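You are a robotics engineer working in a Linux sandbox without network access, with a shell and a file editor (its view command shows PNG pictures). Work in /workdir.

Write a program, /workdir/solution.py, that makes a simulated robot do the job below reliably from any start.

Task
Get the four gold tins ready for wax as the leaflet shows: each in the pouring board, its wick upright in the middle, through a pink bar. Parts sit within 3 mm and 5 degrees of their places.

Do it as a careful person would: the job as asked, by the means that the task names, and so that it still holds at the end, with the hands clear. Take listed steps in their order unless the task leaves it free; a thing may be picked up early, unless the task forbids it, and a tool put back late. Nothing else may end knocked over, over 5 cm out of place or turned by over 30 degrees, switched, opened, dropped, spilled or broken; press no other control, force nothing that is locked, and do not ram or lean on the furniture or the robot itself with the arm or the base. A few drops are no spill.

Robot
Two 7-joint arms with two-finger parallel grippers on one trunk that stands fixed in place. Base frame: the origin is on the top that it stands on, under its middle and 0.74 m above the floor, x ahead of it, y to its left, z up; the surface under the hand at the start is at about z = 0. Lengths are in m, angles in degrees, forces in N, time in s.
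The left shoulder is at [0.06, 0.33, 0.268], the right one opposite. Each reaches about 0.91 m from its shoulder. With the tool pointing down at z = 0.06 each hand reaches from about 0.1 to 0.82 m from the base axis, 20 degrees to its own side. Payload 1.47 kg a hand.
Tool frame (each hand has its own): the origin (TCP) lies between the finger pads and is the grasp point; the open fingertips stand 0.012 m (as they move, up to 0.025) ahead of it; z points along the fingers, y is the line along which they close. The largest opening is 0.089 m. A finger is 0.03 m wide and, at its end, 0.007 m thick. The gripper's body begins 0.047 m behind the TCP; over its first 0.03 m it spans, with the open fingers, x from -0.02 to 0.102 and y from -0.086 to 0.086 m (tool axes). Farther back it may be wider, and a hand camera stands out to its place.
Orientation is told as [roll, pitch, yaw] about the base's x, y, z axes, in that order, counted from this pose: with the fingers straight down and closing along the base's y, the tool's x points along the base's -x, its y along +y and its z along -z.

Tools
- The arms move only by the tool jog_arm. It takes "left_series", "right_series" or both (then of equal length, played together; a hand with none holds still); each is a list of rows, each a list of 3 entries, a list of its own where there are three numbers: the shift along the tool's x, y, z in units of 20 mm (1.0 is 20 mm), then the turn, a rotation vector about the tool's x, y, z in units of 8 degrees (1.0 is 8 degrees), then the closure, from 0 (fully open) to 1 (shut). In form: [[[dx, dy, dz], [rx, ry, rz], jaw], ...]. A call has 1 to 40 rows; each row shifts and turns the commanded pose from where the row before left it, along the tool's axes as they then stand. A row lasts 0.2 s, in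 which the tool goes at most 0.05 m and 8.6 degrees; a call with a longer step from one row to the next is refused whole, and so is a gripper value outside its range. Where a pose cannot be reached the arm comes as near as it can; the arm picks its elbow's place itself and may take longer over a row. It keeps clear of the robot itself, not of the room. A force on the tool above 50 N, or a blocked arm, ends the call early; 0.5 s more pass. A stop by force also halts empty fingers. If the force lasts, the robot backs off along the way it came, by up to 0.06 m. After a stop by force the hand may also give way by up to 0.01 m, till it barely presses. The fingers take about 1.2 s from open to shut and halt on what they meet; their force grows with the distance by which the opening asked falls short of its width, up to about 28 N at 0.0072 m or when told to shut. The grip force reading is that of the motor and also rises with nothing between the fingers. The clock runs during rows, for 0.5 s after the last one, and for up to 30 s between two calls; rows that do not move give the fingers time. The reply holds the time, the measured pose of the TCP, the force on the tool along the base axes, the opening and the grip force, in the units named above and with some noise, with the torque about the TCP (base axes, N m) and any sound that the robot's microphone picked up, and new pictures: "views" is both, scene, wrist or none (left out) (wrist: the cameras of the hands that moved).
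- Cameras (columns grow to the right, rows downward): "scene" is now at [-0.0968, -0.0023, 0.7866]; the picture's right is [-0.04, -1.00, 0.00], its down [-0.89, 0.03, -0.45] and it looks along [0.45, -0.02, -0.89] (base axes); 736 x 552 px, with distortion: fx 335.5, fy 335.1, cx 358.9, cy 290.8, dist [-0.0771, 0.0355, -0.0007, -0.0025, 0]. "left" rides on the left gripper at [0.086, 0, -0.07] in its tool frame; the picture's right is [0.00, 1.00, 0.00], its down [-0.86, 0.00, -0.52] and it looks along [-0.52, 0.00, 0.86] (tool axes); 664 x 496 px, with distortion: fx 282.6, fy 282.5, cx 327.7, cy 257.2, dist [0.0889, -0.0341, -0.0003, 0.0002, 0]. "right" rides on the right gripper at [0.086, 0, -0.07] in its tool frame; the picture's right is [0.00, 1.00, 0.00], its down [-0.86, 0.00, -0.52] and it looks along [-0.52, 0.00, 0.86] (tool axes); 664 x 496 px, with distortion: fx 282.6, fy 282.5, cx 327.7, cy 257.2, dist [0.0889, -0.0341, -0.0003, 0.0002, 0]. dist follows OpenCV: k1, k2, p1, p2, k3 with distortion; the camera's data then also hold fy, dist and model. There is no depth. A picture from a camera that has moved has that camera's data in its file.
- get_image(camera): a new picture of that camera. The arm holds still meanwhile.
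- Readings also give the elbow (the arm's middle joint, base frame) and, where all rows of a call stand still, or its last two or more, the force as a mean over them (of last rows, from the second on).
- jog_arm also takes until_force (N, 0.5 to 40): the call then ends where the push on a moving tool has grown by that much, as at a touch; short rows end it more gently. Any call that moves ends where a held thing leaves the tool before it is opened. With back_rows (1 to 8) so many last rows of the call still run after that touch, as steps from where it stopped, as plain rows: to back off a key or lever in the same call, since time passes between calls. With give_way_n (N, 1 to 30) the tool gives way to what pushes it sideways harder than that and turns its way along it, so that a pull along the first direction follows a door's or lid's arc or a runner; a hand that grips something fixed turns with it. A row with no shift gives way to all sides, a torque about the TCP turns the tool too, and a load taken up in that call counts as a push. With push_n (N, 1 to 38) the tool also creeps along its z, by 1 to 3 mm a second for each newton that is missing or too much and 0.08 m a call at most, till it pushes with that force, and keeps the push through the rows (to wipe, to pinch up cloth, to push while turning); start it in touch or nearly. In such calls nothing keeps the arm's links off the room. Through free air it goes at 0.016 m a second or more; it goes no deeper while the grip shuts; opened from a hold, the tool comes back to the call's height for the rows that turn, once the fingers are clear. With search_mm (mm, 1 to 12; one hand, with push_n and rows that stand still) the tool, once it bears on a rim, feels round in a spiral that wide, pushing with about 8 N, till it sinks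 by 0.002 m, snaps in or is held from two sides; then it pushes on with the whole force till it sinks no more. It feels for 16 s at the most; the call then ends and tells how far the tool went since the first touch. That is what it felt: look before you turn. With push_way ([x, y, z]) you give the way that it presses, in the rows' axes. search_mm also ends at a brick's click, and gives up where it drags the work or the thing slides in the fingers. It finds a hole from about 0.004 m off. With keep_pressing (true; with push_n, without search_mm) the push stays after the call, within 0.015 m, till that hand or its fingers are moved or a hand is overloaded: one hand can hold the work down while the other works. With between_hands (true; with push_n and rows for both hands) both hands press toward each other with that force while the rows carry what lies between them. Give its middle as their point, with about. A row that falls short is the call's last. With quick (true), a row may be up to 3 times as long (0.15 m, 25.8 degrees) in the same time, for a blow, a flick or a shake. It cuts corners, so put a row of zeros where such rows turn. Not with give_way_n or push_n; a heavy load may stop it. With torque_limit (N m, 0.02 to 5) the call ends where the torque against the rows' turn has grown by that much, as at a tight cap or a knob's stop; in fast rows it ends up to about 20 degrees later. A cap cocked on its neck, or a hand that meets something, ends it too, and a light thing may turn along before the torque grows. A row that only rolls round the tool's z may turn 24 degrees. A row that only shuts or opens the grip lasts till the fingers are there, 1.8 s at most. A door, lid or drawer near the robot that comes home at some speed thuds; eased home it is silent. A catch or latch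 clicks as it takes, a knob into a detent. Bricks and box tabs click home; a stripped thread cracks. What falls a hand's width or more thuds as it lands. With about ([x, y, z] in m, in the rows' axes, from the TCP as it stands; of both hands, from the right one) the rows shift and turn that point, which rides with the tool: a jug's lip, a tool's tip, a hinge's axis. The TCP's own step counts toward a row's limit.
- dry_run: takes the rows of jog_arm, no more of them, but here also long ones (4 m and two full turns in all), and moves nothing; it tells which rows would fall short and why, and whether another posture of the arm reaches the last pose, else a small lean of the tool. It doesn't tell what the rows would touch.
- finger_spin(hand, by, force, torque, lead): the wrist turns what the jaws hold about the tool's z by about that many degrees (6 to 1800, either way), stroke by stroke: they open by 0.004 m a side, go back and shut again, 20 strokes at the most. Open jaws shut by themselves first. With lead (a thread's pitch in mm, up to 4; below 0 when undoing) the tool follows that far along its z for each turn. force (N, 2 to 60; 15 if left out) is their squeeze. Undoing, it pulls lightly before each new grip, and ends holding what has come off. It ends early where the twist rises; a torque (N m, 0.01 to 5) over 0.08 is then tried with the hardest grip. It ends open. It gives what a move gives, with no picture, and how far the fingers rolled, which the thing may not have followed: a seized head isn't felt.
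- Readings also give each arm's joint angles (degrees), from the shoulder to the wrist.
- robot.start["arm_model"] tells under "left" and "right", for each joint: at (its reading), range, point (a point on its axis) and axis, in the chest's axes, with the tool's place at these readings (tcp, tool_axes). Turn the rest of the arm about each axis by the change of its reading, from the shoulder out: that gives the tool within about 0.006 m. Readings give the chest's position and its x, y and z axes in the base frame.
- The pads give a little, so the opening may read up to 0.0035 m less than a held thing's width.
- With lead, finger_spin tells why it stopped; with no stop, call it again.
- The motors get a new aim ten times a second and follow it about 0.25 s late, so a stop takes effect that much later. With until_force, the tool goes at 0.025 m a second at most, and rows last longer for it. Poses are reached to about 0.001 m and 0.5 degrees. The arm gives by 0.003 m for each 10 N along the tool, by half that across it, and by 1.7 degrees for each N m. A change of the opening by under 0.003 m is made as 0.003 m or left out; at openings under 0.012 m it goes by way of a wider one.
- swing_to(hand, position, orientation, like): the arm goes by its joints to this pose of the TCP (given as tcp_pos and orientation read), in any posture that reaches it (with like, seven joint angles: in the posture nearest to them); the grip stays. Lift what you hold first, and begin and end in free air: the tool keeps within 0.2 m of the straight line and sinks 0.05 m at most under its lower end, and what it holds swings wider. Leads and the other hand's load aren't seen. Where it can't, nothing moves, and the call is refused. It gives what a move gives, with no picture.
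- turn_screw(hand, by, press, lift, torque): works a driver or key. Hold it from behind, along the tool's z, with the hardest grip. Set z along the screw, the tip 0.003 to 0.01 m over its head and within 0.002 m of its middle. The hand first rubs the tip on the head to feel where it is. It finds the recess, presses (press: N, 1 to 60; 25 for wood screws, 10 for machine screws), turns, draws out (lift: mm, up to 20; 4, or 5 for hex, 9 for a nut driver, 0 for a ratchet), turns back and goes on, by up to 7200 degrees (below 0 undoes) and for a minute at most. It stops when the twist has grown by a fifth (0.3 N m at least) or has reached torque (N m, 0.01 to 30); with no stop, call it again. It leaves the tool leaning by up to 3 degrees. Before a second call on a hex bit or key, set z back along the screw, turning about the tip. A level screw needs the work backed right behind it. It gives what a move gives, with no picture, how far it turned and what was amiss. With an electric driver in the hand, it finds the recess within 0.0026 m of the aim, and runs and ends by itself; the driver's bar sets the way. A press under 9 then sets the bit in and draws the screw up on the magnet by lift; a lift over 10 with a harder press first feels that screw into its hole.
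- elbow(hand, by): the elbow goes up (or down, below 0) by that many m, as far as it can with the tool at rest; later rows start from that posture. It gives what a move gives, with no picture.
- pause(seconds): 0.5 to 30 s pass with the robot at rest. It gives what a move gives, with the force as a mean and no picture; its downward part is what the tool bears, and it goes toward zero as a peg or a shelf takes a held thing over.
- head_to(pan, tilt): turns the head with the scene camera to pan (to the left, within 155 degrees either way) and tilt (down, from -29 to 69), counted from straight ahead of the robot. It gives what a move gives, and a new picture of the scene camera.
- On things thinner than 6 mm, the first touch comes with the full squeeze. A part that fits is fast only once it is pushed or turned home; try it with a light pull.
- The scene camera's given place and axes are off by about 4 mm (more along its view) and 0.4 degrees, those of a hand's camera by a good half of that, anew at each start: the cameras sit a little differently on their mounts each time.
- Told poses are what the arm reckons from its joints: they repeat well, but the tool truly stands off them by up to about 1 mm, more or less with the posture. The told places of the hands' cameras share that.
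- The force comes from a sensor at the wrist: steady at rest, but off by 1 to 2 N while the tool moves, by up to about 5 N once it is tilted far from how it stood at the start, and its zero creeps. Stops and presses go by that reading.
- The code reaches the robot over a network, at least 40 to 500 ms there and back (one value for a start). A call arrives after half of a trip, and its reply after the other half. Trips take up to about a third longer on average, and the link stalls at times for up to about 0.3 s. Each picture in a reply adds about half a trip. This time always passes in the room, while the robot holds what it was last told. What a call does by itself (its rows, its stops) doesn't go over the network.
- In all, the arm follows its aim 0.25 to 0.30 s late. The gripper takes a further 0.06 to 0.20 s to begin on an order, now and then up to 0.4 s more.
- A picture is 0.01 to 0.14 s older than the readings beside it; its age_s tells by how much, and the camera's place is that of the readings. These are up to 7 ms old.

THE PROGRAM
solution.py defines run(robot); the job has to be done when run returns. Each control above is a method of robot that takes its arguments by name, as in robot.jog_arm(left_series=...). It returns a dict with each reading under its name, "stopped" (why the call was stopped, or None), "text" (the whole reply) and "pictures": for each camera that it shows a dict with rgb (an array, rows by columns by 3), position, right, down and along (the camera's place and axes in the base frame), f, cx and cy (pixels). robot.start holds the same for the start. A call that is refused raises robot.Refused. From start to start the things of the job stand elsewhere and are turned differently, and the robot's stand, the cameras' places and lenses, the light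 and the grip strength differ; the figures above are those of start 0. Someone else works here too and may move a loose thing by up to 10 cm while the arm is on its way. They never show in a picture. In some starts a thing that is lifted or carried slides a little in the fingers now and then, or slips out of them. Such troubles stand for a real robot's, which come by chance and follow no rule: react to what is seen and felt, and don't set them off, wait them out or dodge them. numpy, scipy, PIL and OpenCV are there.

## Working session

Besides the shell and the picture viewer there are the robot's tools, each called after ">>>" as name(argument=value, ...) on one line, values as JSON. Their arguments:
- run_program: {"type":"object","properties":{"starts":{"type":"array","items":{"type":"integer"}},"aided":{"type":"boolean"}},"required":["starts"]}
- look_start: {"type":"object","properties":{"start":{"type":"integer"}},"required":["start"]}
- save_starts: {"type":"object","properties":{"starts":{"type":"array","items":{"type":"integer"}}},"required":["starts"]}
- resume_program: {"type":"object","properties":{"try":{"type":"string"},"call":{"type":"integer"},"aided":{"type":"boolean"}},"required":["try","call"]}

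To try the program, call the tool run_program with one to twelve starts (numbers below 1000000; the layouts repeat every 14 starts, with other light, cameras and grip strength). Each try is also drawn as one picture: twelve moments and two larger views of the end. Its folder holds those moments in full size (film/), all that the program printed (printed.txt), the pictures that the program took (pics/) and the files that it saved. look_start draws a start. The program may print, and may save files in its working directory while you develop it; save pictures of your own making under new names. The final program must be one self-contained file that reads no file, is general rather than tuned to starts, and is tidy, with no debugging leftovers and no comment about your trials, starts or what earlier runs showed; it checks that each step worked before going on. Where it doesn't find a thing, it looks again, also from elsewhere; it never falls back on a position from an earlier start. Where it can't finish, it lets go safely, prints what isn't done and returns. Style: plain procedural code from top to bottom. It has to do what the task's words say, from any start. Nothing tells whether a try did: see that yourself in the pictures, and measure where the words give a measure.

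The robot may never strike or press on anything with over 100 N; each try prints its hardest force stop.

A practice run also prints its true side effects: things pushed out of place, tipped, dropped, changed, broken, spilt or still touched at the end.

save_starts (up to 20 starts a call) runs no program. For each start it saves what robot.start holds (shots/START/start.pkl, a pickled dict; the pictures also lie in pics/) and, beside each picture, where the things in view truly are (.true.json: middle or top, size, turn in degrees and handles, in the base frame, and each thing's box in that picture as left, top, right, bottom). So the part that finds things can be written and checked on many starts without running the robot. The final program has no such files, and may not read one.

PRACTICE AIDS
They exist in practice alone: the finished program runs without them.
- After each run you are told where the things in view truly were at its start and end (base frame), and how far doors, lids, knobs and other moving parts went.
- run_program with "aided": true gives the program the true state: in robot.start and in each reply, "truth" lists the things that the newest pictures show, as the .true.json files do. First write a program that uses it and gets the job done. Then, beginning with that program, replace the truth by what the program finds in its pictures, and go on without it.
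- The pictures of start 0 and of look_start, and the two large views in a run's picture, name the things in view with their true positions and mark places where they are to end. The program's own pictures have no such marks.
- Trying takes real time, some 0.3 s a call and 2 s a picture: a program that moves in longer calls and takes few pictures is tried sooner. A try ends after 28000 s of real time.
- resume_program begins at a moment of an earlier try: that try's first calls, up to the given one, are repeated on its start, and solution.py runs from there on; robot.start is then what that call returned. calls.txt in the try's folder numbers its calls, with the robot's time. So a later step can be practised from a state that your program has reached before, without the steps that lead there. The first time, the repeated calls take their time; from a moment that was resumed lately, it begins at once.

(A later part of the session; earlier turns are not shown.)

>>> run_program(starts=[1,2,7,8,10,11,12,13], aided=true)

```text
start 1: the program ran to its end; ended at 338 s after 221 calls; force stops 0; side effects: none; picture: runs/006_start1/film.png
truly, at the start (base frame, m): pouring board middle [0.291, -0.086, 0.011], turned -91.0 degrees; waxed wick middle [0.203, -0.253, 0.043], turned -93.0 degrees; wick bar middle [0.19, -0.322, 0.014], turned -105.0 degrees; gold tin middle [0.363, 0.372, 0.027], turned -151.0 degrees; waxed wick middle [0.259, -0.256, 0.043], turned -93.0 degrees; wick bar middle [0.254, -0.353, 0.014], turned -93.0 degrees; gold tin middle [0.239, 0.282, 0.027], turned -88.0 degrees; waxed wick middle [0.315, -0.259, 0.043], turned -93.0 degrees; wick bar middle [0.313, -0.342, 0.014], turned 119.0 degrees; gold tin middle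 [0.334, 0.248, 0.027], turned -30.0 degrees; waxed wick middle [0.371, -0.262, 0.043], turned -93.0 degrees; wick bar middle [0.394, -0.401, 0.011], turned -11.0 degrees; wick leaflet middle [0.554, -0.06, 0.133], turned -86.0 degrees; wick board middle [0.283, -0.319, 0.003], turned -93.0 degrees; kraft card bundle middle [0.6, -0.41, 0.017], turned -88.0 degrees
truly, at the end (base frame, m): pouring board middle [0.291, -0.086, 0.011], turned -91.0 degrees; gold tin middle [0.339, -0.135, 0.033], turned -39.0 degrees; waxed wick middle [0.338, -0.135, 0.053], turned -126.0 degrees; wick bar middle [0.339, -0.135, 0.056], turned -91.0 degrees; gold tin middle [0.244, -0.037, 0.033], turned 89.0 degrees; waxed wick middle [0.34, -0.039, 0.053], turned -99.0 degrees; wick bar middle [0.34, -0.039, 0.056], turned -91.0 degrees; gold tin middle [0.341, -0.039, 0.033], turned -80.0 degrees; waxed wick middle [0.242, -0.133, 0.053], turned 175.0 degrees; wick bar middle [0.244, -0.133, 0.056], turned 89.0 degrees; gold tin middle [0.242, -0.133, 0.033], turned 85.0 degrees; waxed wick middle [0.244, -0.037, 0.053], turned -13.0 degrees; wick bar middle [0.245, -0.037, 0.056], turned 88.0 degrees
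ol changed [-0.4 -0.4  0.5] [-0.3, 0.0, 0.9] None
238   done ([0.243, -0.038, 0.053], 0, -13.0) [ 0.2438 -0.0372  0.016 ]
241 None
244 survey None
244 bar [0.19, -0.322, 0.014] 0 options 7 0.0
244   try True cost 10.8 w 0.072 lean 20 twist 169 reach 0.146 body 0.043
248   hover None [6.0, -44.1, -11.7, 175.2, -3.4, 67.8, 15.7]
249   down None [7.4, -27.0, -13.8, 178.5, -2.9, 47.6, 13.5]
251   grip 0.072 22.4 ([0.0, -0.0, 16.0], 0, -105.0)
255   over None 0.072 ([1.0, 0.0, 16.0], 0, -91.0) [22.4, -2.6, 6.2, 135.4, 11.1, 65.0, 23.4]
258   put stopped in row 5 (right hand): the force on the tool changed [1.  0.3 0.3] [-0.3, -0.1, 0.8] None
260   done ([0.339, -0.135, 0.056], 0, -91.0) [ 0.3382 -0.1348  0.048 ]
264 survey None
264 bar [0.254, -0.353, 0.014] 0 options 3 0.0
264   try True cost 4.5 w 0.072 lean 10 twist 183 reach 0.167 body 0.087
268   hover None [11.3, -36.9, -20.7, 171.0, -15.1, 55.6, 8.2]
270   down None [12.4, -20.7, -23.9, 174.1, -15.7, 36.2, 7.0]
272   grip 0.072 22.1 ([-0.0, -0.0, 14.0], 0, -93.0)
276   over None 0.072 ([1.0, 0.0, 13.0], 0, -91.0) [33.4, 1.0, 9.3, 132.2, 8.4, 54.4, 38.2]
279   put stopped in row 5 (right hand): the force on the tool changed [ 0.3  0.6 -0.2] [-0.3, -0.1, 0.8] None
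282   done ([0.34, -0.039, 0.056], 0, -91.0) [ 0.3398 -0.0388  0.048 ]
285 survey None
285 bar [0.313, -0.342, 0.014] 0 options 10 0.0
285   try True cost 2.7 w 0.072 lean 0 twist 212 reach 0.177 body 0.083
290   hover None [27.2, -35.0, -35.9, 168.7, -28.3, 44.8, -11.4]
291   down None [30.7, -17.3, -42.0, 171.2, -28.0, 24.7, -12.9]
293   grip 0.072 22.7 ([1.0, 0.0, 15.0], 0, 119.0)
297   over None 0.072 ([0.0, 1.0, 16.0], 0, 89.0) [39.8, -33.6, 8.2, 163.9, 5.9, 49.7, 43.8]
300   put stopped in row 5 (right hand): the force on the tool changed [0.5 0.1 1.2] [-0.1, -0.2, 1.4] None
302   done ([0.244, -0.133, 0.056], 0, 89.0) [ 0.2422 -0.1332  0.048 ]
305 survey None
305 bar [0.394, -0.401, 0.011] 5 options 16 0.0
305   try True cost 3.2 w 0.072 lean 0 twist 271 reach 0.265 body 0.190
311   hover None [48.1, -19.4, -62.9, 152.7, -27.5, 39.9, -70.5]
313   down None [86.6, -11.1, -103.6, 154.7, -26.0, 24.8, -72.3]
315   grip 0.0728 22.4 ([0.0, -1.0, 14.0], 5, -11.0)
320   over None 0.0728 ([0.0, -1.0, 15.0], 5, 89.0) [93.4, -19.0, -36.0, 149.9, -15.3, 46.4, -109.0]
323   put stopped in row 5 (right hand): the force on the tool changed [1.6 1.  1.6] [-0.1, 0.0, 0.2] None
326   done ([0.245, -0.037, 0.056], 0, 88.0) [ 0.2438 -0.0372  0.048 ]
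333 None

start 2: the program ran to its end; ended at 358 s after 221 calls; force stops 0; side effects: none; picture: runs/006_start2/film.png
truly, at the start (base frame, m): pouring board middle [0.343, -0.14, 0.011], turned -88.0 degrees; gold tin middle [0.264, 0.371, 0.026], turned 28.0 degrees; waxed wick middle [0.246, -0.303, 0.043], turned -90.0 degrees; wick bar middle [0.241, -0.365, 0.014], turned 148.0 degrees; gold tin middle [0.432, 0.375, 0.025], turned -92.0 degrees; waxed wick middle [0.302, -0.303, 0.043], turned -90.0 degrees; wick bar middle [0.302, -0.4, 0.014], turned -90.0 degrees; gold tin middle [0.272, 0.244, 0.027], turned -11.0 degrees; waxed wick middle [0.358, -0.303, 0.043], turned -90.0 degrees; wick bar middle [0.358, -0.4, 0.014], turned -90.0 degrees; gold tin middle [0.43, 0.196, 0.026], turned 167.0 degrees; waxed wick middle [0.439, -0.312, 0.043], turned -10.0 degrees; wick bar middle [0.431, -0.429, 0.011], turned -34.0 degrees; wick leaflet middle [0.609, -0.104, 0.133], turned -89.0 degrees; wick board middle [0.33, -0.365, 0.003], turned -90.0 degrees; kraft card bundle middle [0.65, -0.46, 0.017], turned -88.0 degrees
truly, at the end (base frame, m): pouring board middle [0.343, -0.14, 0.011], turned -88.0 degrees; gold tin middle [0.393, -0.185, 0.033], turned 13.0 degrees; waxed wick middle [0.393, -0.185, 0.053], turned -84.0 degrees; wick bar middle [0.392, -0.185, 0.056], turned -88.0 degrees; gold tin middle [0.293, -0.093, 0.033], turned 92.0 degrees; waxed wick middle [0.389, -0.09, 0.053], turned -82.0 degrees; wick bar middle [0.388, -0.09, 0.056], turned -88.0 degrees; gold tin middle [0.389, -0.091, 0.033], turned -28.0 degrees; waxed wick middle [0.297, -0.19, 0.053], turned 6.0 degrees; wick bar middle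 [0.297, -0.189, 0.056], turned -88.0 degrees; gold tin middle [0.298, -0.19, 0.033], turned 96.0 degrees; waxed wick middle [0.294, -0.093, 0.053], turned -28.0 degrees; wick bar middle [0.293, -0.094, 0.056], turned -88.0 degrees
ol changed [-0.2  0.1  0.4] [0.5, 0.0, 0.7] None
255   done ([0.293, -0.093, 0.053], 0, -28.0) [ 0.2934 -0.0937  0.016 ]
257 None
260 survey None
260 bar [0.241, -0.365, 0.014] 0 options 2 0.0
260   try True cost 14.4 w 0.017 lean 10 twist 163 reach 0.156 body 0.059
264   hover None [-1.4, -42.4, -15.8, 172.6, -8.5, 58.6, 24.9]
266   down None [-0.4, -27.0, -18.4, 176.6, -8.9, 39.4, 23.3]
267   grip 0.0169 15.0 ([0.0, -0.0, 24.0], 0, 148.0)
273   over None 0.0169 ([-0.0, -0.0, 25.0], 0, -88.0) [40.7, -10.1, -12.2, 142.4, -13.8, 52.5, -54.2]
277   put stopped in row 5 (right hand): the force on the tool changed [-0.5  0.2  0.2] [0.7, -0.2, 0.5] None
279   done ([0.392, -0.185, 0.056], 0, -88.0) [ 0.3926 -0.1863  0.048 ]
286 survey None
286 bar [0.302, -0.4, 0.014] 0 options 6 0.1
286   try True cost 3.2 w 0.072 lean 0 twist 196 reach 0.176 body 0.090
290   hover None [8.5, -33.7, -30.4, 169.7, -24.2, 42.7, 0.4]
291   down None [11.6, -16.2, -35.1, 171.9, -23.5, 23.3, -0.9]
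294   grip 0.072 20.4 ([-1.0, -0.0, 14.0], 0, -90.0)
298   over None 0.072 ([-0.0, 1.0, 15.0], 0, -88.0) [32.3, -3.8, 3.8, 138.9, 0.4, 44.7, 33.6]
301   put stopped in row 5 (right hand): the force on the tool changed [-0.5  0.3  1.3] [0.5, -0.2, 0.6] None
304   done ([0.388, -0.09, 0.056], 0, -88.0) [ 0.3893 -0.0904  0.048 ]
308 survey None
308 bar [0.358, -0.4, 0.014] 0 options 11 0.1
308   try True cost 2.0 w 0.072 lean 0 twist 193 reach 0.230 body 0.146
312   hover None [19.0, -20.4, -35.0, 159.9, -18.9, 38.7, 0.6]
314   down None [24.2, -5.4, -39.6, 162.2, -9.6, 22.3, -6.4]
316   grip 0.072 20.8 ([0.0, -1.0, 15.0], 0, -90.0)
320   over None 0.072 ([1.0, 1.0, 14.0], 0, -88.0) [35.1, -31.5, -4.6, 162.9, -3.4, 48.7, 31.4]
323   put stopped in row 5 (right hand): the force on the tool changed [0.1 0.1 0.7] [0.1, -0.3, 0.9] None
326   done ([0.297, -0.189, 0.056], 0, -88.0) [ 0.2967 -0.1896  0.048 ]
330 survey None
330 bar [0.431, -0.429, 0.011] 5 options 11 0.0
330   try True cost 2.5 w 0.072 lean 0 twist 251 reach 0.308 body 0.219
336   hover None [38.7, -3.1, -54.0, 145.4, -3.9, 36.5, -68.1]
337   down None [37.1, 13.3, -49.0, 146.0, 23.0, 27.0, -87.7]
339   grip 0.0727 20.7 ([0.0, -0.0, 15.0], 5, -34.0)
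344   over None 0.0727 ([0.0, 1.0, 14.0], 5, -88.0) [42.9, -18.2, 2.5, 152.8, 1.0, 45.4, 42.7]
347   put stopped in row 5 (right hand): the force on the tool changed [-0.1  0.2  1.3] [0.6, -0.3, 0.3] None
350   done ([0.293, -0.094, 0.056], 0, -88.0) [ 0.2934 -0.0937  0.048 ]
354 None

start 7: the program ran to its end; ended at 330 s after 215 calls; force stops 0; side effects: none; picture: runs/006_start7/film.png
truly, at the start (base frame, m): pouring board middle [0.284, -0.101, 0.011], turned -71.0 degrees; gold tin middle [0.181, 0.37, 0.026], turned 33.0 degrees; waxed wick middle [0.196, -0.303, 0.043], turned -90.0 degrees; wick bar middle [0.18, -0.371, 0.011], turned -10.0 degrees; gold tin middle [0.364, 0.369, 0.027], turned 7.0 degrees; waxed wick middle [0.252, -0.303, 0.043], turned -90.0 degrees; gold tin middle [0.254, 0.242, 0.027], turned -77.0 degrees; waxed wick middle [0.308, -0.303, 0.043], turned -90.0 degrees; wick bar middle [0.308, -0.4, 0.014], turned -90.0 degrees; gold tin middle [0.355, 0.28, 0.027], turned 94.0 degrees; waxed wick middle [0.364, -0.303, 0.043], turned -90.0 degrees; wick bar middle [0.414, -0.419, 0.011], turned 33.0 degrees; wick leaflet middle [0.561, -0.07, 0.133], turned -90.0 degrees; kraft card bundle middle [0.6, -0.46, 0.017], turned -88.0 degrees; wick board middle [0.28, -0.365, 0.003], turned -90.0 degrees; tin board middle [0.289, 0.296, 0.003], turned -77.0 degrees
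truly, at the end (base frame, m): pouring board middle [0.284, -0.101, 0.011], turned -71.0 degrees; gold tin middle [0.347, -0.13, 0.033], turned 4.0 degrees; waxed wick middle [0.347, -0.13, 0.053], turned -89.0 degrees; wick bar middle [0.18, -0.371, 0.011], turned -10.0 degrees; gold tin middle [0.223, -0.071, 0.033], turned 110.0 degrees; waxed wick middle [0.313, -0.041, 0.053], turned -103.0 degrees; wick bar middle [0.346, -0.131, 0.056], turned -71.0 degrees; gold tin middle [0.314, -0.04, 0.033], turned -41.0 degrees; waxed wick middle [0.255, -0.162, 0.053], turned -20.0 degrees; wick bar middle [0.314, -0.04, 0.056], turned -71.0 degrees; gold tin middle [0.255, -0.162, 0.033], turned 109.0 degrees; waxed wick middle [0.222, -0.071, 0.053], turned -109.0 degrees; wick bar middle [0.255, -0.162, 0.056], turned 109.0 degrees; wick board middle [0.28, -0.365, 0.003], turned -90.0 degrees
.0) [ 0.2542 -0.162   0.016 ]
236 survey None
236 wick [0.364, -0.303, 0.043] 0 options 20 0.4
236   try True cost 0.8 w 0.003 lean 0 twist 295 reach 0.237 body 0.137
243   hover None [20.2, -26.3, -15.1, 156.6, -9.0, 49.4, -107.7]
244   down None [20.8, -16.3, -17.1, 160.7, -8.5, 35.5, -108.8]
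245   grip 0.0029 20.8 ([0.0, 1.0, 38.0], 0, -83.0)
249   over None 0.0029 ([0.0, 1.0, 38.0], 0, -109.0) [34.7, -29.1, 23.6, 155.5, 13.9, 52.4, -47.6]
252   put stopped in row 5 (right hand): the force on the tool changed [-0.7 -0.1 -1. ] [-0.1, -0.2, 0.9] None
254   done ([0.222, -0.071, 0.053], 0, -109.0) [ 0.223  -0.0712  0.016 ]
260 None
262 survey None
262 bar [0.18, -0.371, 0.011] 5 options 0 0.0
262   NO WAY
263 survey None
263 bar [0.252, -0.4, 0.014] 0 options 3 0.1
263   try True cost 3.7 w 0.072 lean 10 twist 196 reach 0.173 body 0.082
267   hover None [-7.5, -34.0, -11.5, 170.4, -11.1, 53.4, -8.8]
269   down None [-7.4, -18.3, -12.9, 173.2, -12.3, 35.1, -8.4]
270   grip 0.072 19.0 ([1.0, -0.0, 14.0], 0, -90.0)
274   over None 0.072 ([0.0, -0.0, 15.0], 0, -71.0) [14.4, -7.8, 18.5, 140.7, 6.1, 56.5, 10.2]
277   put stopped in row 5 (right hand): the force on the tool changed [ 1.5 -0.   0.4] [-0.1, -0.2, 0.5] None
280   done ([0.346, -0.131, 0.056], 0, -71.0) [ 0.345  -0.1308  0.048 ]
284 survey None
284 bar [0.308, -0.4, 0.014] 0 options 6 0.0
284   try True cost 1.9 w 0.072 lean 0 twist 196 reach 0.182 body 0.096
288   hover None [-2.3, -29.9, -16.1, 169.2, -12.2, 40.6, -7.1]
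289   down None [-0.8, -13.5, -18.3, 171.5, -11.4, 21.8, -8.1]
291   grip 0.072 18.5 ([-0.0, 0.0, 14.0], 0, -90.0)
295   over None 0.072 ([-0.0, 0.0, 15.0], 0, -71.0) [24.1, -8.4, 24.7, 142.9, 5.1, 44.9, 25.7]
298   put stopped in row 5 (right hand): the force on the tool changed [0.1 0.8 1.2] [-0.1, -0.2, 1.0] None
300   done ([0.314, -0.04, 0.056], 0, -71.0) [ 0.3138 -0.04    0.048 ]
304 survey None
304 bar [0.414, -0.419, 0.011] 5 options 9 0.0
304   try True cost 3.3 w 0.072 lean 0 twist 137 reach 0.289 body 0.192
307   hover None [-11.0, -5.1, -3.2, 149.3, -0.2, 35.7, 43.0]
308   down None [-10.9, 5.5, -3.1, 151.0, 1.2, 23.5, 42.1]
310   grip 0.0727 18.7 ([1.0, -1.0, 14.0], 5, 33.0)
314   over None 0.072 ([0.0, 0.0, 15.0], 2, 109.0) [27.0, -37.9, 15.3, 165.8, 11.9, 51.6, 12.7]
317   put stopped in row 5 (right hand): the force on the tool changed [0.7 0.1 1.4] [-0.4, 0.2, 1.0] None
319   done ([0.255, -0.162, 0.056], 0, 109.0) [ 0.2542 -0.162   0.048 ]
323 survey None
326 None

start 8: the program ran to its end; ended at 294 s after 195 calls; force stops 0; side effects: none; picture: runs/006_start8/film.png
truly, at the start (base frame, m): pouring board middle [0.341, -0.097, 0.011], turned -83.0 degrees; gold tin middle [0.261, 0.402, 0.027], turned -59.0 degrees; waxed wick middle [0.246, -0.253, 0.043], turned -90.0 degrees; wick bar middle [0.169, -0.295, 0.008], turned -71.0 degrees; gold tin middle [0.376, 0.369, 0.027], turned -90.0 degrees; waxed wick middle [0.302, -0.253, 0.043], turned -90.0 degrees; wick bar middle [0.302, -0.35, 0.014], turned -90.0 degrees; gold tin middle [0.269, 0.254, 0.027], turned 113.0 degrees; waxed wick middle [0.358, -0.253, 0.043], turned -90.0 degrees; wick bar middle [0.365, -0.304, 0.014], turned -164.0 degrees;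 gold tin middle [0.383, 0.266, 0.027], turned -133.0 degrees; waxed wick middle [0.414, -0.253, 0.043], turned -90.0 degrees; wick bar middle [0.449, -0.327, 0.011], turned -54.0 degrees; wick leaflet middle [0.6, -0.063, 0.133], turned -90.0 degrees; wick board middle [0.33, -0.315, 0.003], turned -90.0 degrees; kraft card bundle middle [0.65, -0.41, 0.017], turned -88.0 degrees
truly, at the end (base frame, m): pouring board middle [0.341, -0.097, 0.011], turned -83.0 degrees; gold tin middle [0.396, -0.138, 0.033], turned -177.0 degrees; waxed wick middle [0.395, -0.139, 0.053], turned -59.0 degrees; wick bar middle [0.169, -0.295, 0.008], turned -71.0 degrees; gold tin middle [0.299, -0.15, 0.033], turned 98.0 degrees; waxed wick middle [0.383, -0.043, 0.053], turned -89.0 degrees; wick bar middle [0.395, -0.139, 0.056], turned -83.0 degrees; gold tin middle [0.383, -0.043, 0.033], turned 157.0 degrees; waxed wick middle [0.299, -0.15, 0.053], turned -105.0 degrees; wick bar middle [0.383, -0.044, 0.056], turned -83.0 degrees; gold tin middle [0.289, -0.055, 0.033], turned 104.0 degrees; waxed wick middle [0.289, -0.055, 0.053], turned -128.0 degrees; wick bar middle [0.298, -0.15, 0.056], turned 97.0 degrees
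 -105.0) [ 0.2992 -0.1505  0.016 ]
198 survey None
198 wick [0.414, -0.253, 0.043] 0 options 20 0.4
198   try True cost 0.8 w 0.003 lean 0 twist 213 reach 0.293 body 0.191
204   hover None [-6.6, -14.2, 18.7, 146.1, 5.9, 47.8, -37.1]
205   down None [-7.1, -5.3, 19.6, 149.8, 2.9, 35.6, -34.6]
206   grip 0.0027 24.7 ([1.0, -0.0, 39.0], 0, -90.0)
210   over None 0.0027 ([1.0, -1.0, 39.0], 0, -128.0) [-1.5, -24.4, 50.5, 145.5, 23.5, 52.9, 24.8]
213   put stopped in row 5 (right hand): the force on the tool changed [0.9 0.3 0.7] [0.1, -0.2, 1.0] None
215   done ([0.289, -0.055, 0.053], 0, -128.0) [ 0.2875 -0.0552  0.016 ]
218 None
222 survey None
222 bar [0.169, -0.295, 0.008] 0 options 0 0.0
222   NO WAY
222 survey None
222 bar [0.302, -0.35, 0.014] 0 options 20 0.0
222   try True cost 3.8 w 0.072 lean 0 twist 185 reach 0.167 body 0.091
226   hover None [-8.1, -33.6, 4.5, 172.5, 3.5, 41.0, -7.1]
228   down None [-8.4, -16.4, 5.0, 174.7, 3.4, 21.7, -6.8]
230   grip 0.0721 27.4 ([1.0, 0.0, 13.0], 0, -90.0)
233   over None 0.0721 ([0.0, 0.0, 14.0], 0, -83.0) [2.2, -8.5, 27.5, 142.8, 5.7, 45.0, 18.5]
236   put stopped in row 5 (right hand): the force on the tool changed [-0.1 -0.3 -0.4] [0.4, -0.4, 0.7] None
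238   done ([0.395, -0.139, 0.056], 0, -83.0) [ 0.3945 -0.1388  0.048 ]
242 survey None
242 bar [0.365, -0.304, 0.014] 0 options 15 0.0
242   try True cost 10.5 w 0.072 lean 0 twist 101 reach 0.230 body 0.148
245   hover None [-19.0, -18.9, 26.0, 160.2, 13.2, 37.7, 69.3]
246   down None [-22.8, -4.6, 28.9, 162.3, 5.7, 21.9, 74.8]
248   grip 0.0721 26.9 ([-0.0, -0.0, 14.0], 0, -164.0)
253   over None 0.0721 ([-0.0, 0.0, 14.0], 0, -83.0) [2.8, 0.9, 39.0, 133.6, -0.7, 45.7, 35.3]
256   put stopped in row 5 (right hand): the force on the tool changed [ 0.6 -0.1  0.4] [0.1, -0.1, 1.1] None
258   done ([0.383, -0.044, 0.056], 0, -83.0) [ 0.3828 -0.0435  0.048 ]
262 survey None
262 bar [0.449, -0.327, 0.011] 5 options 12 0.1
262   try True cost 3.3 w 0.072 lean 0 twist 36 reach 0.313 body 0.217
266   hover None [-41.3, -1.5, 41.9, 144.7, 1.4, 36.3, 143.0]
267   down None [-38.6, 11.2, 37.0, 145.7, -15.7, 26.1, 155.5]
269   grip 0.0729 27.4 ([-1.0, -1.0, 15.0], 5, -53.0)
275   over None 0.0721 ([-1.0, -0.0, 17.0], 0, 97.0) [9.7, -29.2, 28.3, 158.6, 18.1, 48.8, 15.3]
278   put stopped in row 5 (right hand): the force on the tool changed [-0.4 -0.2  3.5] [0.0, 0.4, 1.2] None
280   done ([0.298, -0.15, 0.056], 0, 97.0) [ 0.2992 -0.1505  0.048 ]
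285 survey None
288 None

start 10: the program ran to its end; ended at 377 s after 222 calls; force stops 0; side effects: none; picture: runs/006_start10/film.png
truly, at the start (base frame, m): pouring board middle [0.34, -0.154, 0.011], turned -112.0 degrees; gold tin middle [0.254, 0.322, 0.026], turned 35.0 degrees; waxed wick middle [0.253, -0.354, 0.043], turned -95.0 degrees; wick bar middle [0.212, -0.417, 0.011], turned -22.0 degrees; gold tin middle [0.374, 0.273, 0.027], turned -88.0 degrees; waxed wick middle [0.309, -0.358, 0.043], turned -95.0 degrees; wick bar middle [0.301, -0.455, 0.014], turned -95.0 degrees; gold tin middle [0.259, 0.226, 0.027], turned 58.0 degrees; waxed wick middle [0.364, -0.363, 0.043], turned -95.0 degrees; wick bar middle [0.356, -0.46, 0.014], turned -95.0 degrees; gold tin middle [0.432, 0.168, 0.026], turned 49.0 degrees; waxed wick middle [0.42, -0.368, 0.043], turned -95.0 degrees; wick bar middle [0.428, -0.47, 0.011], turned -35.0 degrees; wick leaflet middle [0.595, -0.157, 0.133], turned -92.0 degrees; tin board middle [0.33, 0.228, 0.003], turned -88.0 degrees; wick board middle [0.331, -0.423, 0.003], turned -95.0 degrees
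truly, at the end (base frame, m): pouring board middle [0.34, -0.154, 0.011], turned -112.0 degrees; gold tin middle [0.367, -0.216, 0.033], turned -78.0 degrees; waxed wick middle [0.366, -0.216, 0.053], turned -127.0 degrees; wick bar middle [0.157, -0.416, 0.008], turned 56.0 degrees; gold tin middle [0.278, -0.18, 0.033], turned 83.0 degrees; waxed wick middle [0.403, -0.128, 0.053], turned 178.0 degrees; wick bar middle [0.367, -0.216, 0.056], turned -112.0 degrees; gold tin middle [0.403, -0.127, 0.033], turned 152.0 degrees; waxed wick middle [0.278, -0.181, 0.053], turned -26.0 degrees; wick bar middle [0.403, -0.128, 0.056], turned -112.0 degrees; gold tin middle [0.313, -0.091, 0.033], turned 68.0 degrees; waxed wick middle [0.313, -0.091, 0.053], turned -30.0 degrees; wick bar middle [0.278, -0.18, 0.056], turned 67.0 degrees; wick board middle [0.331, -0.423, 0.003], turned -95.0 degrees
 hover None [-34.9, -38.9, -30.3, 173.7, 6.8, 59.1, 51.1]
285   down None [-24.2, -21.2, -38.2, 175.3, 16.3, 41.3, 39.3]
287   grip 0.0724 20.5 ([4.0, -0.0, 20.0], 5, -22.0)
290   over stopped in row 8 (right hand): the held thing left the tool; the commanded pose is now the measured one 0.0636 ([115.0, -34.0, 141.0], 0, -95.0) [-23.1, -43.5, -18.1, 159.6, 11.9, 73.0, 59.0]
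290   LOST ['clock: 290.1', 'left_tcp_pos: [0.2479, 0.6986, 0.3013]', 'left_orientation: [-0.1, 0.0, 149.9]'] []
295 [('bar', [0.157, -0.416, 0.008], 180), ('bar', [0.301, -0.455, 0.014], 0), ('bar', [0.356, -0.46, 0.014], 0), ('bar', [0.428, -0.47, 0.011], 5)]
298 survey None
298    CHANGED bar [0.212, -0.417, 0.011] [0.157, -0.416, 0.008] 180
298 bar [0.301, -0.455, 0.014] 0 options 13 0.1
298   try True cost 1.9 w 0.072 lean 0 twist 202 reach 0.196 body 0.105
303   hover None [-1.4, -28.4, -30.0, 166.2, -21.3, 41.0, -7.1]
305   down None [2.4, -11.7, -34.8, 168.5, -18.1, 22.3, -10.1]
307   grip 0.072 20.7 ([0.0, -0.0, 13.0], 0, -95.0)
312   over None 0.072 ([-0.0, -0.0, 13.0], 0, -112.0) [13.3, -19.5, 7.3, 153.9, 3.3, 45.6, 39.8]
315   put stopped in row 5 (right hand): the force on the tool changed [ 0.6  0.3 -0.6] [-0.5, -0.1, 1.4] None
318   done ([0.367, -0.216, 0.056], 0, -112.0) [ 0.3665 -0.2165  0.048 ]
322 survey None
322 bar [0.356, -0.46, 0.014] 0 options 20 0.1
322   try True cost 1.9 w 0.072 lean 0 twist 199 reach 0.247 body 0.159
326   hover None [3.9, -15.4, -29.5, 157.2, -12.0, 37.0, -10.0]
328   down None [7.8, -1.6, -32.1, 159.0, -1.4, 22.5, -17.8]
330   grip 0.072 20.2 ([0.0, -0.0, 14.0], 0, -95.0)
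335   over None 0.072 ([1.0, 1.0, 14.0], 0, -111.0) [19.9, -5.2, 10.7, 140.1, 1.5, 45.2, 51.2]
339   put stopped in row 5 (right hand): the force on the tool changed [-0.1 -0.   0.4] [0.0, 0.2, 1.5] None
342   done ([0.403, -0.128, 0.056], 0, -112.0) [ 0.4025 -0.1275  0.048 ]
345 survey None
345 bar [0.428, -0.47, 0.011] 5 options 14 0.0
345   try True cost 2.6 w 0.072 lean 0 twist 76 reach 0.318 body 0.232
349   hover None [-16.0, -0.3, -5.0, 143.9, 0.4, 36.5, 104.0]
350   down None [-15.9, 9.6, -4.7, 145.1, 2.4, 25.4, 102.5]
353   grip 0.0728 20.7 ([-0.0, -1.0, 14.0], 5, -35.0)
358   over None 0.0724 ([-0.0, 1.0, 15.0], 3, 67.0) [25.8, -34.9, 9.5, 164.7, 7.2, 49.9, 51.3]
362   put stopped in row 5 (right hand): the force on the tool changed [1.3 0.9 1.1] [-0.3, 0.2, 1.0] None
364   done ([0.278, -0.18, 0.056], 0, 67.0) [ 0.2775 -0.1805  0.048 ]
368 survey None
371 None

start 11: the program ran to its end; ended at 371 s after 222 calls; force stops 0; side effects: none; picture: runs/006_start11/film.png
truly, at the start (base frame, m): pouring board middle [0.272, -0.094, 0.011], turned -96.0 degrees; gold tin middle [0.234, 0.372, 0.026], turned 115.0 degrees; waxed wick middle [0.204, -0.303, 0.043], turned -88.0 degrees; gold tin middle [0.326, 0.319, 0.027], turned -90.0 degrees; waxed wick middle [0.26, -0.301, 0.043], turned -88.0 degrees; wick bar middle [0.263, -0.398, 0.014], turned -88.0 degrees; gold tin middle [0.234, 0.231, 0.027], turned -90.0 degrees; waxed wick middle [0.316, -0.3, 0.043], turned -88.0 degrees; wick bar middle [0.319, -0.397, 0.014], turned -88.0 degrees; gold tin middle [0.385, 0.227, 0.026], turned 124.0 degrees; waxed wick middle [0.372, -0.298, 0.043], turned -88.0 degrees; wick bar middle [0.384, -0.493, 0.008], turned -90.0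 degrees; wick leaflet middle [0.552, -0.082, 0.133], turned -89.0 degrees; kraft card bundle middle [0.6, -0.46, 0.017], turned -88.0 degrees; wick board middle [0.29, -0.362, 0.003], turned -88.0 degrees; tin board middle [0.28, 0.275, 0.003], turned -90.0 degrees
truly, at the end (base frame, m): pouring board middle [0.272, -0.094, 0.011], turned -96.0 degrees; gold tin middle [0.315, -0.148, 0.033], turned 95.0 degrees; waxed wick middle [0.316, -0.148, 0.053], turned 178.0 degrees; wick bar middle [0.316, -0.147, 0.056], turned -97.0 degrees; gold tin middle [0.22, -0.137, 0.033], turned 84.0 degrees; waxed wick middle [0.324, -0.052, 0.053], turned 82.0 degrees; wick bar middle [0.326, -0.052, 0.056], turned 84.0 degrees; gold tin middle [0.324, -0.052, 0.033], turned -66.0 degrees; waxed wick middle [0.219, -0.138, 0.053], turned 4.0 degrees; wick bar middle [0.219, -0.137, 0.056], turned 84.0 degrees; gold tin middle [0.229, -0.041, 0.033], turned 87.0 degrees; waxed wick middle [0.229, -0.041, 0.053], turned -147.0 degrees; wick bar middle [0.23, -0.042, 0.056], turned -96.0 degrees
.2] [0.3, -0.2, 0.8] None
253   done ([0.229, -0.041, 0.053], 0, -147.0) [ 0.2293 -0.0412  0.016 ]
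258 None
262 survey None
262 bar [0.182, -0.433, 0.011] 5 options 11 0.0
262   try True cost 9.6 w 0.072 lean 20 twist 212 reach 0.156 body 0.044
267   hover None [-15.7, -39.5, -10.7, 172.9, -19.3, 64.9, -20.8]
268   down None [-17.3, -22.6, -12.2, 175.9, -23.8, 45.3, -17.2]
270   grip 0.0724 17.6 ([3.0, -0.0, 19.0], 5, -81.0)
274   over None 0.0724 ([3.0, -0.0, 19.0], 5, -96.0) [1.1, -9.1, 26.3, 140.8, 16.0, 65.7, 23.7]
277   put stopped in row 5 (right hand): the force on the tool changed [ 0.3 -0.7  2.5] [0.5, -0.3, -0.3] None
279   done ([0.316, -0.147, 0.056], 0, -97.0) [ 0.3147 -0.1468  0.048 ]
283 survey None
283 bar [0.263, -0.398, 0.014] 0 options 3 0.0
283   try True cost 3.4 w 0.072 lean 10 twist 197 reach 0.183 body 0.091
287   hover None [-7.3, -31.1, -9.6, 168.7, -10.1, 52.1, -10.3]
289   down None [-7.4, -15.6, -10.7, 171.3, -11.2, 34.0, -9.7]
291   grip 0.0721 18.1 ([-1.0, 0.0, 14.0], 0, -88.0)
298   over None 0.0721 ([-0.0, -1.0, 15.0], 1, 84.0) [53.2, -11.2, -3.1, 148.4, -14.8, 38.0, -112.5]
301   put stopped in row 5 (right hand): the force on the tool changed [ 0.6 -0.4  0.9] [0.4, -0.1, 0.5] None
304   done ([0.326, -0.052, 0.056], 0, 84.0) [ 0.3248 -0.0513  0.048 ]
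312 survey None
312 bar [0.319, -0.397, 0.014] 0 options 5 0.1
312   try True cost 2.0 w 0.072 lean 0 twist 197 reach 0.192 body 0.105
316   hover None [-6.1, -26.5, -9.5, 167.3, -7.2, 39.2, -11.3]
318   down None [-5.3, -11.5, -10.8, 169.6, -6.6, 21.9, -12.0]
320   grip 0.0721 17.5 ([-1.0, 1.0, 15.0], 0, -88.0)
326   over None 0.0721 ([0.0, -1.0, 15.0], 0, 84.0) [61.6, -39.5, -12.1, 167.4, -9.9, 51.8, -116.0]
329   put stopped in row 5 (right hand): the force on the tool changed [-0.6 -0.5  0.8] [0.1, -0.3, 0.6] None
332   done ([0.219, -0.137, 0.056], 0, 84.0) [ 0.2192 -0.1367  0.048 ]
344 survey None
344 bar [0.384, -0.493, 0.008] 0 options 18 0.1
344   try True cost 3.1 w 0.072 lean 0 twist 207 reach 0.287 body 0.194
349   hover None [-15.9, -5.4, -11.0, 149.7, -2.0, 36.0, -25.3]
350   down None [-15.6, 5.4, -10.7, 151.1, 2.3, 23.9, -28.3]
352   grip 0.0721 17.8 ([1.0, 0.0, 17.0], 0, -90.0)
357   over None 0.0721 ([1.0, 0.0, 19.0], 0, -96.0) [7.9, -28.0, 52.0, 150.8, 28.4, 51.1, 43.6]
360   put stopped in row 5 (right hand): the force on the tool changed [-0.1 -0.4  1.6] [0.3, -0.4, 0.7] None
362   done ([0.23, -0.042, 0.056], 0, -96.0) [ 0.2293 -0.0412  0.048 ]
366 None

start 12: the program ran to its end; ended at 307 s after 209 calls; force stops 0; side effects: none; picture: runs/006_start12/film.png
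truly, at the start (base frame, m): pouring board middle [0.339, -0.09, 0.011], turned -88.0 degrees; gold tin middle [0.282, 0.396, 0.027], turned -86.0 degrees; waxed wick middle [0.246, -0.253, 0.043], turned -90.0 degrees; wick bar middle [0.166, -0.307, 0.008], turned 141.0 degrees; gold tin middle [0.374, 0.402, 0.027], turned -86.0 degrees; waxed wick middle [0.302, -0.253, 0.043], turned -90.0 degrees; wick bar middle [0.302, -0.35, 0.014], turned -90.0 degrees; gold tin middle [0.288, 0.308, 0.027], turned -86.0 degrees; waxed wick middle [0.358, -0.253, 0.043], turned -90.0 degrees; wick bar middle [0.35, -0.328, 0.014], turned -84.0 degrees; gold tin middle [0.402, 0.263, 0.026], turned -77.0 degrees; waxed wick middle [0.414, -0.253, 0.043], turned -90.0 degrees; wick bar middle [0.472, -0.414, 0.009], turned -147.0 degrees; wick leaflet middle [0.603, -0.025, 0.133], turned -91.0 degrees; wick board middle [0.33, -0.315, 0.003], turned -90.0 degrees
truly, at the end (base frame, m): pouring board middle [0.339, -0.09, 0.011], turned -88.0 degrees; gold tin middle [0.386, -0.041, 0.033], turned -174.0 degrees; waxed wick middle [0.389, -0.136, 0.053], turned -170.0 degrees; wick bar middle [0.166, -0.307, 0.008], turned 141.0 degrees; gold tin middle [0.293, -0.14, 0.033], turned 92.0 degrees; waxed wick middle [0.387, -0.041, 0.053], turned -139.0 degrees; wick bar middle [0.388, -0.137, 0.056], turned -88.0 degrees; gold tin middle [0.389, -0.137, 0.033], turned -133.0 degrees; waxed wick middle [0.293, -0.139, 0.053], turned -172.0 degrees; wick bar middle [0.387, -0.041, 0.056], turned -87.0 degrees; gold tin middle [0.29, -0.044, 0.033], turned 92.0 degrees; waxed wick middle [0.29, -0.044, 0.053], turned 1.0 degrees; wick bar middle [0.472, -0.414, 0.009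], turned -147.0 degrees
 0.053], 0, -139.0) [ 0.3853 -0.0404  0.016 ]
210 survey None
210 wick [0.358, -0.253, 0.043] 0 options 20 0.4
210   try True cost 0.8 w 0.003 lean 0 twist 196 reach 0.240 body 0.146
217   hover None [10.5, -25.4, 4.0, 156.4, 2.3, 49.1, -17.3]
218   down None [10.4, -15.7, 4.4, 160.4, 2.1, 35.4, -17.0]
220   grip 0.0029 23.8 ([0.0, 0.0, 39.0], 0, -85.0)
223   over None 0.0029 ([0.0, -0.0, 39.0], 0, -173.0) [2.5, -34.5, 36.5, 155.8, 24.3, 55.6, 77.5]
226   put stopped in row 5 (right hand): the force on the tool changed [0.4 0.1 0.5] [-0.2, 0.5, 0.3] None
229   done ([0.293, -0.139, 0.053], 0, -172.0) [ 0.2927 -0.1396  0.016 ]
232 survey None
232 wick [0.414, -0.253, 0.043] 0 options 20 0.4
232   try True cost 0.8 w 0.003 lean 0 twist 213 reach 0.293 body 0.191
236   hover None [15.1, -13.5, -2.6, 146.2, -1.2, 47.4, -31.6]
238   down None [15.0, -5.1, -2.8, 149.9, -0.9, 35.3, -32.0]
239   grip 0.0029 23.7 ([0.0, -0.0, 39.0], 0, -90.0)
243   over None 0.0029 ([-0.0, 0.0, 39.0], 0, 2.0) [43.5, -13.7, 7.7, 144.8, 2.6, 48.7, -87.8]
246   put stopped in row 5 (right hand): the force on the tool changed [ 0.1 -0.2  0. ] [0.1, 0.7, 0.6] None
248   done ([0.29, -0.044, 0.053], 0, 1.0) [ 0.2894 -0.0437  0.016 ]
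255 None
258 survey None
258 bar [0.166, -0.307, 0.008] 0 options 0 0.0
258   NO WAY
260 survey None
260 bar [0.302, -0.35, 0.014] 0 options 6 0.1
260   try True cost 3.5 w 0.072 lean 0 twist 185 reach 0.167 body 0.091
264   hover None [10.9, -34.8, -19.5, 171.5, -16.4, 43.1, 6.8]
265   down None [11.8, -17.2, -22.0, 174.1, -17.0, 22.9, 6.4]
266   grip 0.072 20.0 ([-1.0, 1.0, 14.0], 0, -90.0)
270   over None 0.072 ([-1.0, 1.0, 15.0], 0, -88.0) [27.4, -8.4, 3.3, 143.5, 0.3, 44.7, 28.2]
273   put stopped in row 5 (right hand): the force on the tool changed [-0.2 -0.1  1.6] [-0.2, 0.7, 1.1] None
275   done ([0.388, -0.137, 0.056], 0, -88.0) [ 0.3886 -0.1363  0.048 ]
278 survey None
278 bar [0.35, -0.328, 0.014] 0 options 16 0.0
278   try True cost 2.1 w 0.072 lean 0 twist 186 reach 0.214 body 0.136
283   hover None [20.6, -22.2, -22.6, 163.0, -13.6, 38.7, 4.5]
285   down None [23.3, -7.8, -25.1, 165.3, -9.2, 22.2, 1.1]
286   grip 0.072 19.8 ([0.0, 0.0, 15.0], 0, -84.0)
290   over None 0.072 ([-0.0, -0.0, 15.0], 0, -87.0) [35.7, 1.6, 5.9, 132.5, 0.1, 45.9, 39.4]
293   put stopped in row 5 (right hand): the force on the tool changed [1.2 0.2 0.7] [-0.1, 0.5, 1.1] None
295   done ([0.387, -0.041, 0.056], 0, -87.0) [ 0.3853 -0.0404  0.048 ]
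299 survey None
303 None

start 13: the program ran to its end; ended at 370 s after 208 calls; force stops 0; side effects: none; picture: runs/006_start13/film.png
truly, at the start (base frame, m): pouring board middle [0.284, -0.123, 0.011], turned -104.0 degrees; gold tin middle [0.185, 0.379, 0.026], turned 67.0 degrees; waxed wick middle [0.196, -0.303, 0.043], turned -90.0 degrees; wick bar middle [0.153, -0.441, 0.011], turned -132.0 degrees; gold tin middle [0.318, 0.353, 0.027], turned 163.0 degrees; waxed wick middle [0.252, -0.303, 0.043], turned -90.0 degrees; wick bar middle [0.252, -0.4, 0.014], turned -90.0 degrees; gold tin middle [0.226, 0.244, 0.027], turned -78.0 degrees; waxed wick middle [0.308, -0.303, 0.043], turned -90.0 degrees; wick bar middle [0.308, -0.4, 0.014], turned -90.0 degrees; gold tin middle [0.374, 0.267, 0.026], turned 9.0 degrees; waxed wick middle [0.364, -0.303, 0.043], turned -90.0 degrees; wick bar middle [0.414, -0.361, 0.011], turned 14.0 degrees; wick leaflet middle [0.529, -0.114, 0.133], turned -89.0 degrees; wick board middle [0.28, -0.365, 0.003], turned -90.0 degrees; kraft card bundle middle [0.6, -0.46, 0.017], turned -88.0 degrees
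truly, at the end (base frame, m): pouring board middle [0.284, -0.123, 0.011], turned -104.0 degrees; gold tin middle [0.32, -0.18, 0.033], turned -149.0 degrees; waxed wick middle [0.32, -0.18, 0.053], turned 43.0 degrees; wick bar middle [0.319, -0.18, 0.056], turned -104.0 degrees; gold tin middle [0.226, -0.158, 0.033], turned 76.0 degrees; waxed wick middle [0.342, -0.086, 0.053], turned 56.0 degrees; wick bar middle [0.343, -0.087, 0.056], turned 76.0 degrees; gold tin middle [0.342, -0.087, 0.033], turned 31.0 degrees; waxed wick middle [0.227, -0.158, 0.053], turned 1.0 degrees; wick bar middle [0.228, -0.157, 0.056], turned 76.0 degrees; gold tin middle [0.249, -0.064, 0.033], turned 72.0 degrees; waxed wick middle [0.25, -0.064, 0.053], turned -159.0 degrees; wick bar middle [0.25, -0.064, 0.056], turned -105.0 degrees; wick board middle [0.28, -0.365, 0.003], turned -90.0 degrees
[0.7 0.3 0.3] [-0.1, -0.9, 1.0] None
248   done ([0.25, -0.065, 0.053], 0, -158.0) [ 0.249  -0.0648  0.016 ]
252 None
256 survey None
256 bar [0.153, -0.441, 0.011] 5 options 3 0.0
256   try True cost 7.7 w 0.072 lean 20 twist 185 reach 0.163 body 0.065
259   hover None [-21.0, -41.1, -30.6, 171.0, -20.5, 68.7, 11.7]
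261   down None [-18.7, -24.7, -36.1, 174.4, -22.3, 49.1, 10.3]
264   grip 0.0725 25.9 ([1.0, -0.0, 19.0], 5, -132.0)
268   over None 0.0725 ([1.0, -1.0, 19.0], 5, -104.0) [12.7, -12.0, 8.6, 144.6, 14.4, 64.6, 26.6]
271   put stopped in row 5 (right hand): the force on the tool changed [-0.1 -0.2  0.5] [0.3, -0.6, -0.4] None
273   done ([0.319, -0.18, 0.056], 0, -104.0) [ 0.319  -0.1812  0.048 ]
277 survey None
277 bar [0.252, -0.4, 0.014] 0 options 2 0.0
277   try True cost 3.5 w 0.072 lean 10 twist 196 reach 0.173 body 0.082
282   hover None [1.5, -35.4, -21.8, 170.0, -18.2, 54.8, -3.6]
283   down None [2.4, -19.1, -25.0, 173.0, -19.4, 35.6, -3.8]
285   grip 0.0719 26.4 ([1.0, -0.0, 13.0], 0, -90.0)
292   over None 0.0719 ([0.0, 0.0, 14.0], 1, 76.0) [63.8, -14.6, -20.1, 150.2, -20.7, 39.8, -106.2]
296   put stopped in row 5 (right hand): the force on the tool changed [ 0.6  0.4 -0.2] [-0.1, -0.5, 0.8] None
299   done ([0.343, -0.087, 0.056], 0, 76.0) [ 0.3422 -0.088   0.048 ]
307 survey None
307 bar [0.308, -0.4, 0.014] 0 options 3 0.0
307   try True cost 2.7 w 0.072 lean 0 twist 196 reach 0.182 body 0.096
311   hover None [4.5, -30.6, -24.2, 168.7, -18.4, 41.3, -2.7]
312   down None [6.8, -14.2, -27.8, 170.9, -17.3, 22.7, -4.3]
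314   grip 0.0719 26.0 ([-1.0, 0.0, 15.0], 0, -90.0)
321   over None 0.0719 ([-1.0, -0.0, 16.0], 0, 76.0) [69.6, -45.7, -25.9, 168.4, -22.2, 56.2, -102.2]
324   put stopped in row 5 (right hand): the force on the tool changed [0.3 0.4 1.1] [0.1, -0.6, 0.6] None
326   done ([0.228, -0.157, 0.056], 0, 76.0) [ 0.2258 -0.158   0.048 ]
339 survey None
339 bar [0.414, -0.361, 0.011] 5 options 3 0.0
339   try True cost 14.2 w 0.017 lean 0 twist 19 reach 0.280 body 0.182
343   hover None [-33.9, -10.0, 29.7, 150.7, 7.6, 38.1, 155.5]
344   down None [-35.7, 2.4, 30.2, 152.7, -3.5, 25.1, 163.6]
346   grip 0.0168 20.9 ([0.0, 0.0, 25.0], 5, 13.0)
354   over None 0.0168 ([1.0, -0.0, 25.0], 5, -105.0) [40.8, -21.4, 13.9, 153.2, 6.6, 47.9, -26.5]
357   put stopped in row 5 (right hand): the force on the tool changed [0.4 0.7 0.5] [0.3, -0.6, 0.8] None
360   done ([0.25, -0.064, 0.056], 0, -105.0) [ 0.249  -0.0648  0.048 ]
365 None
```

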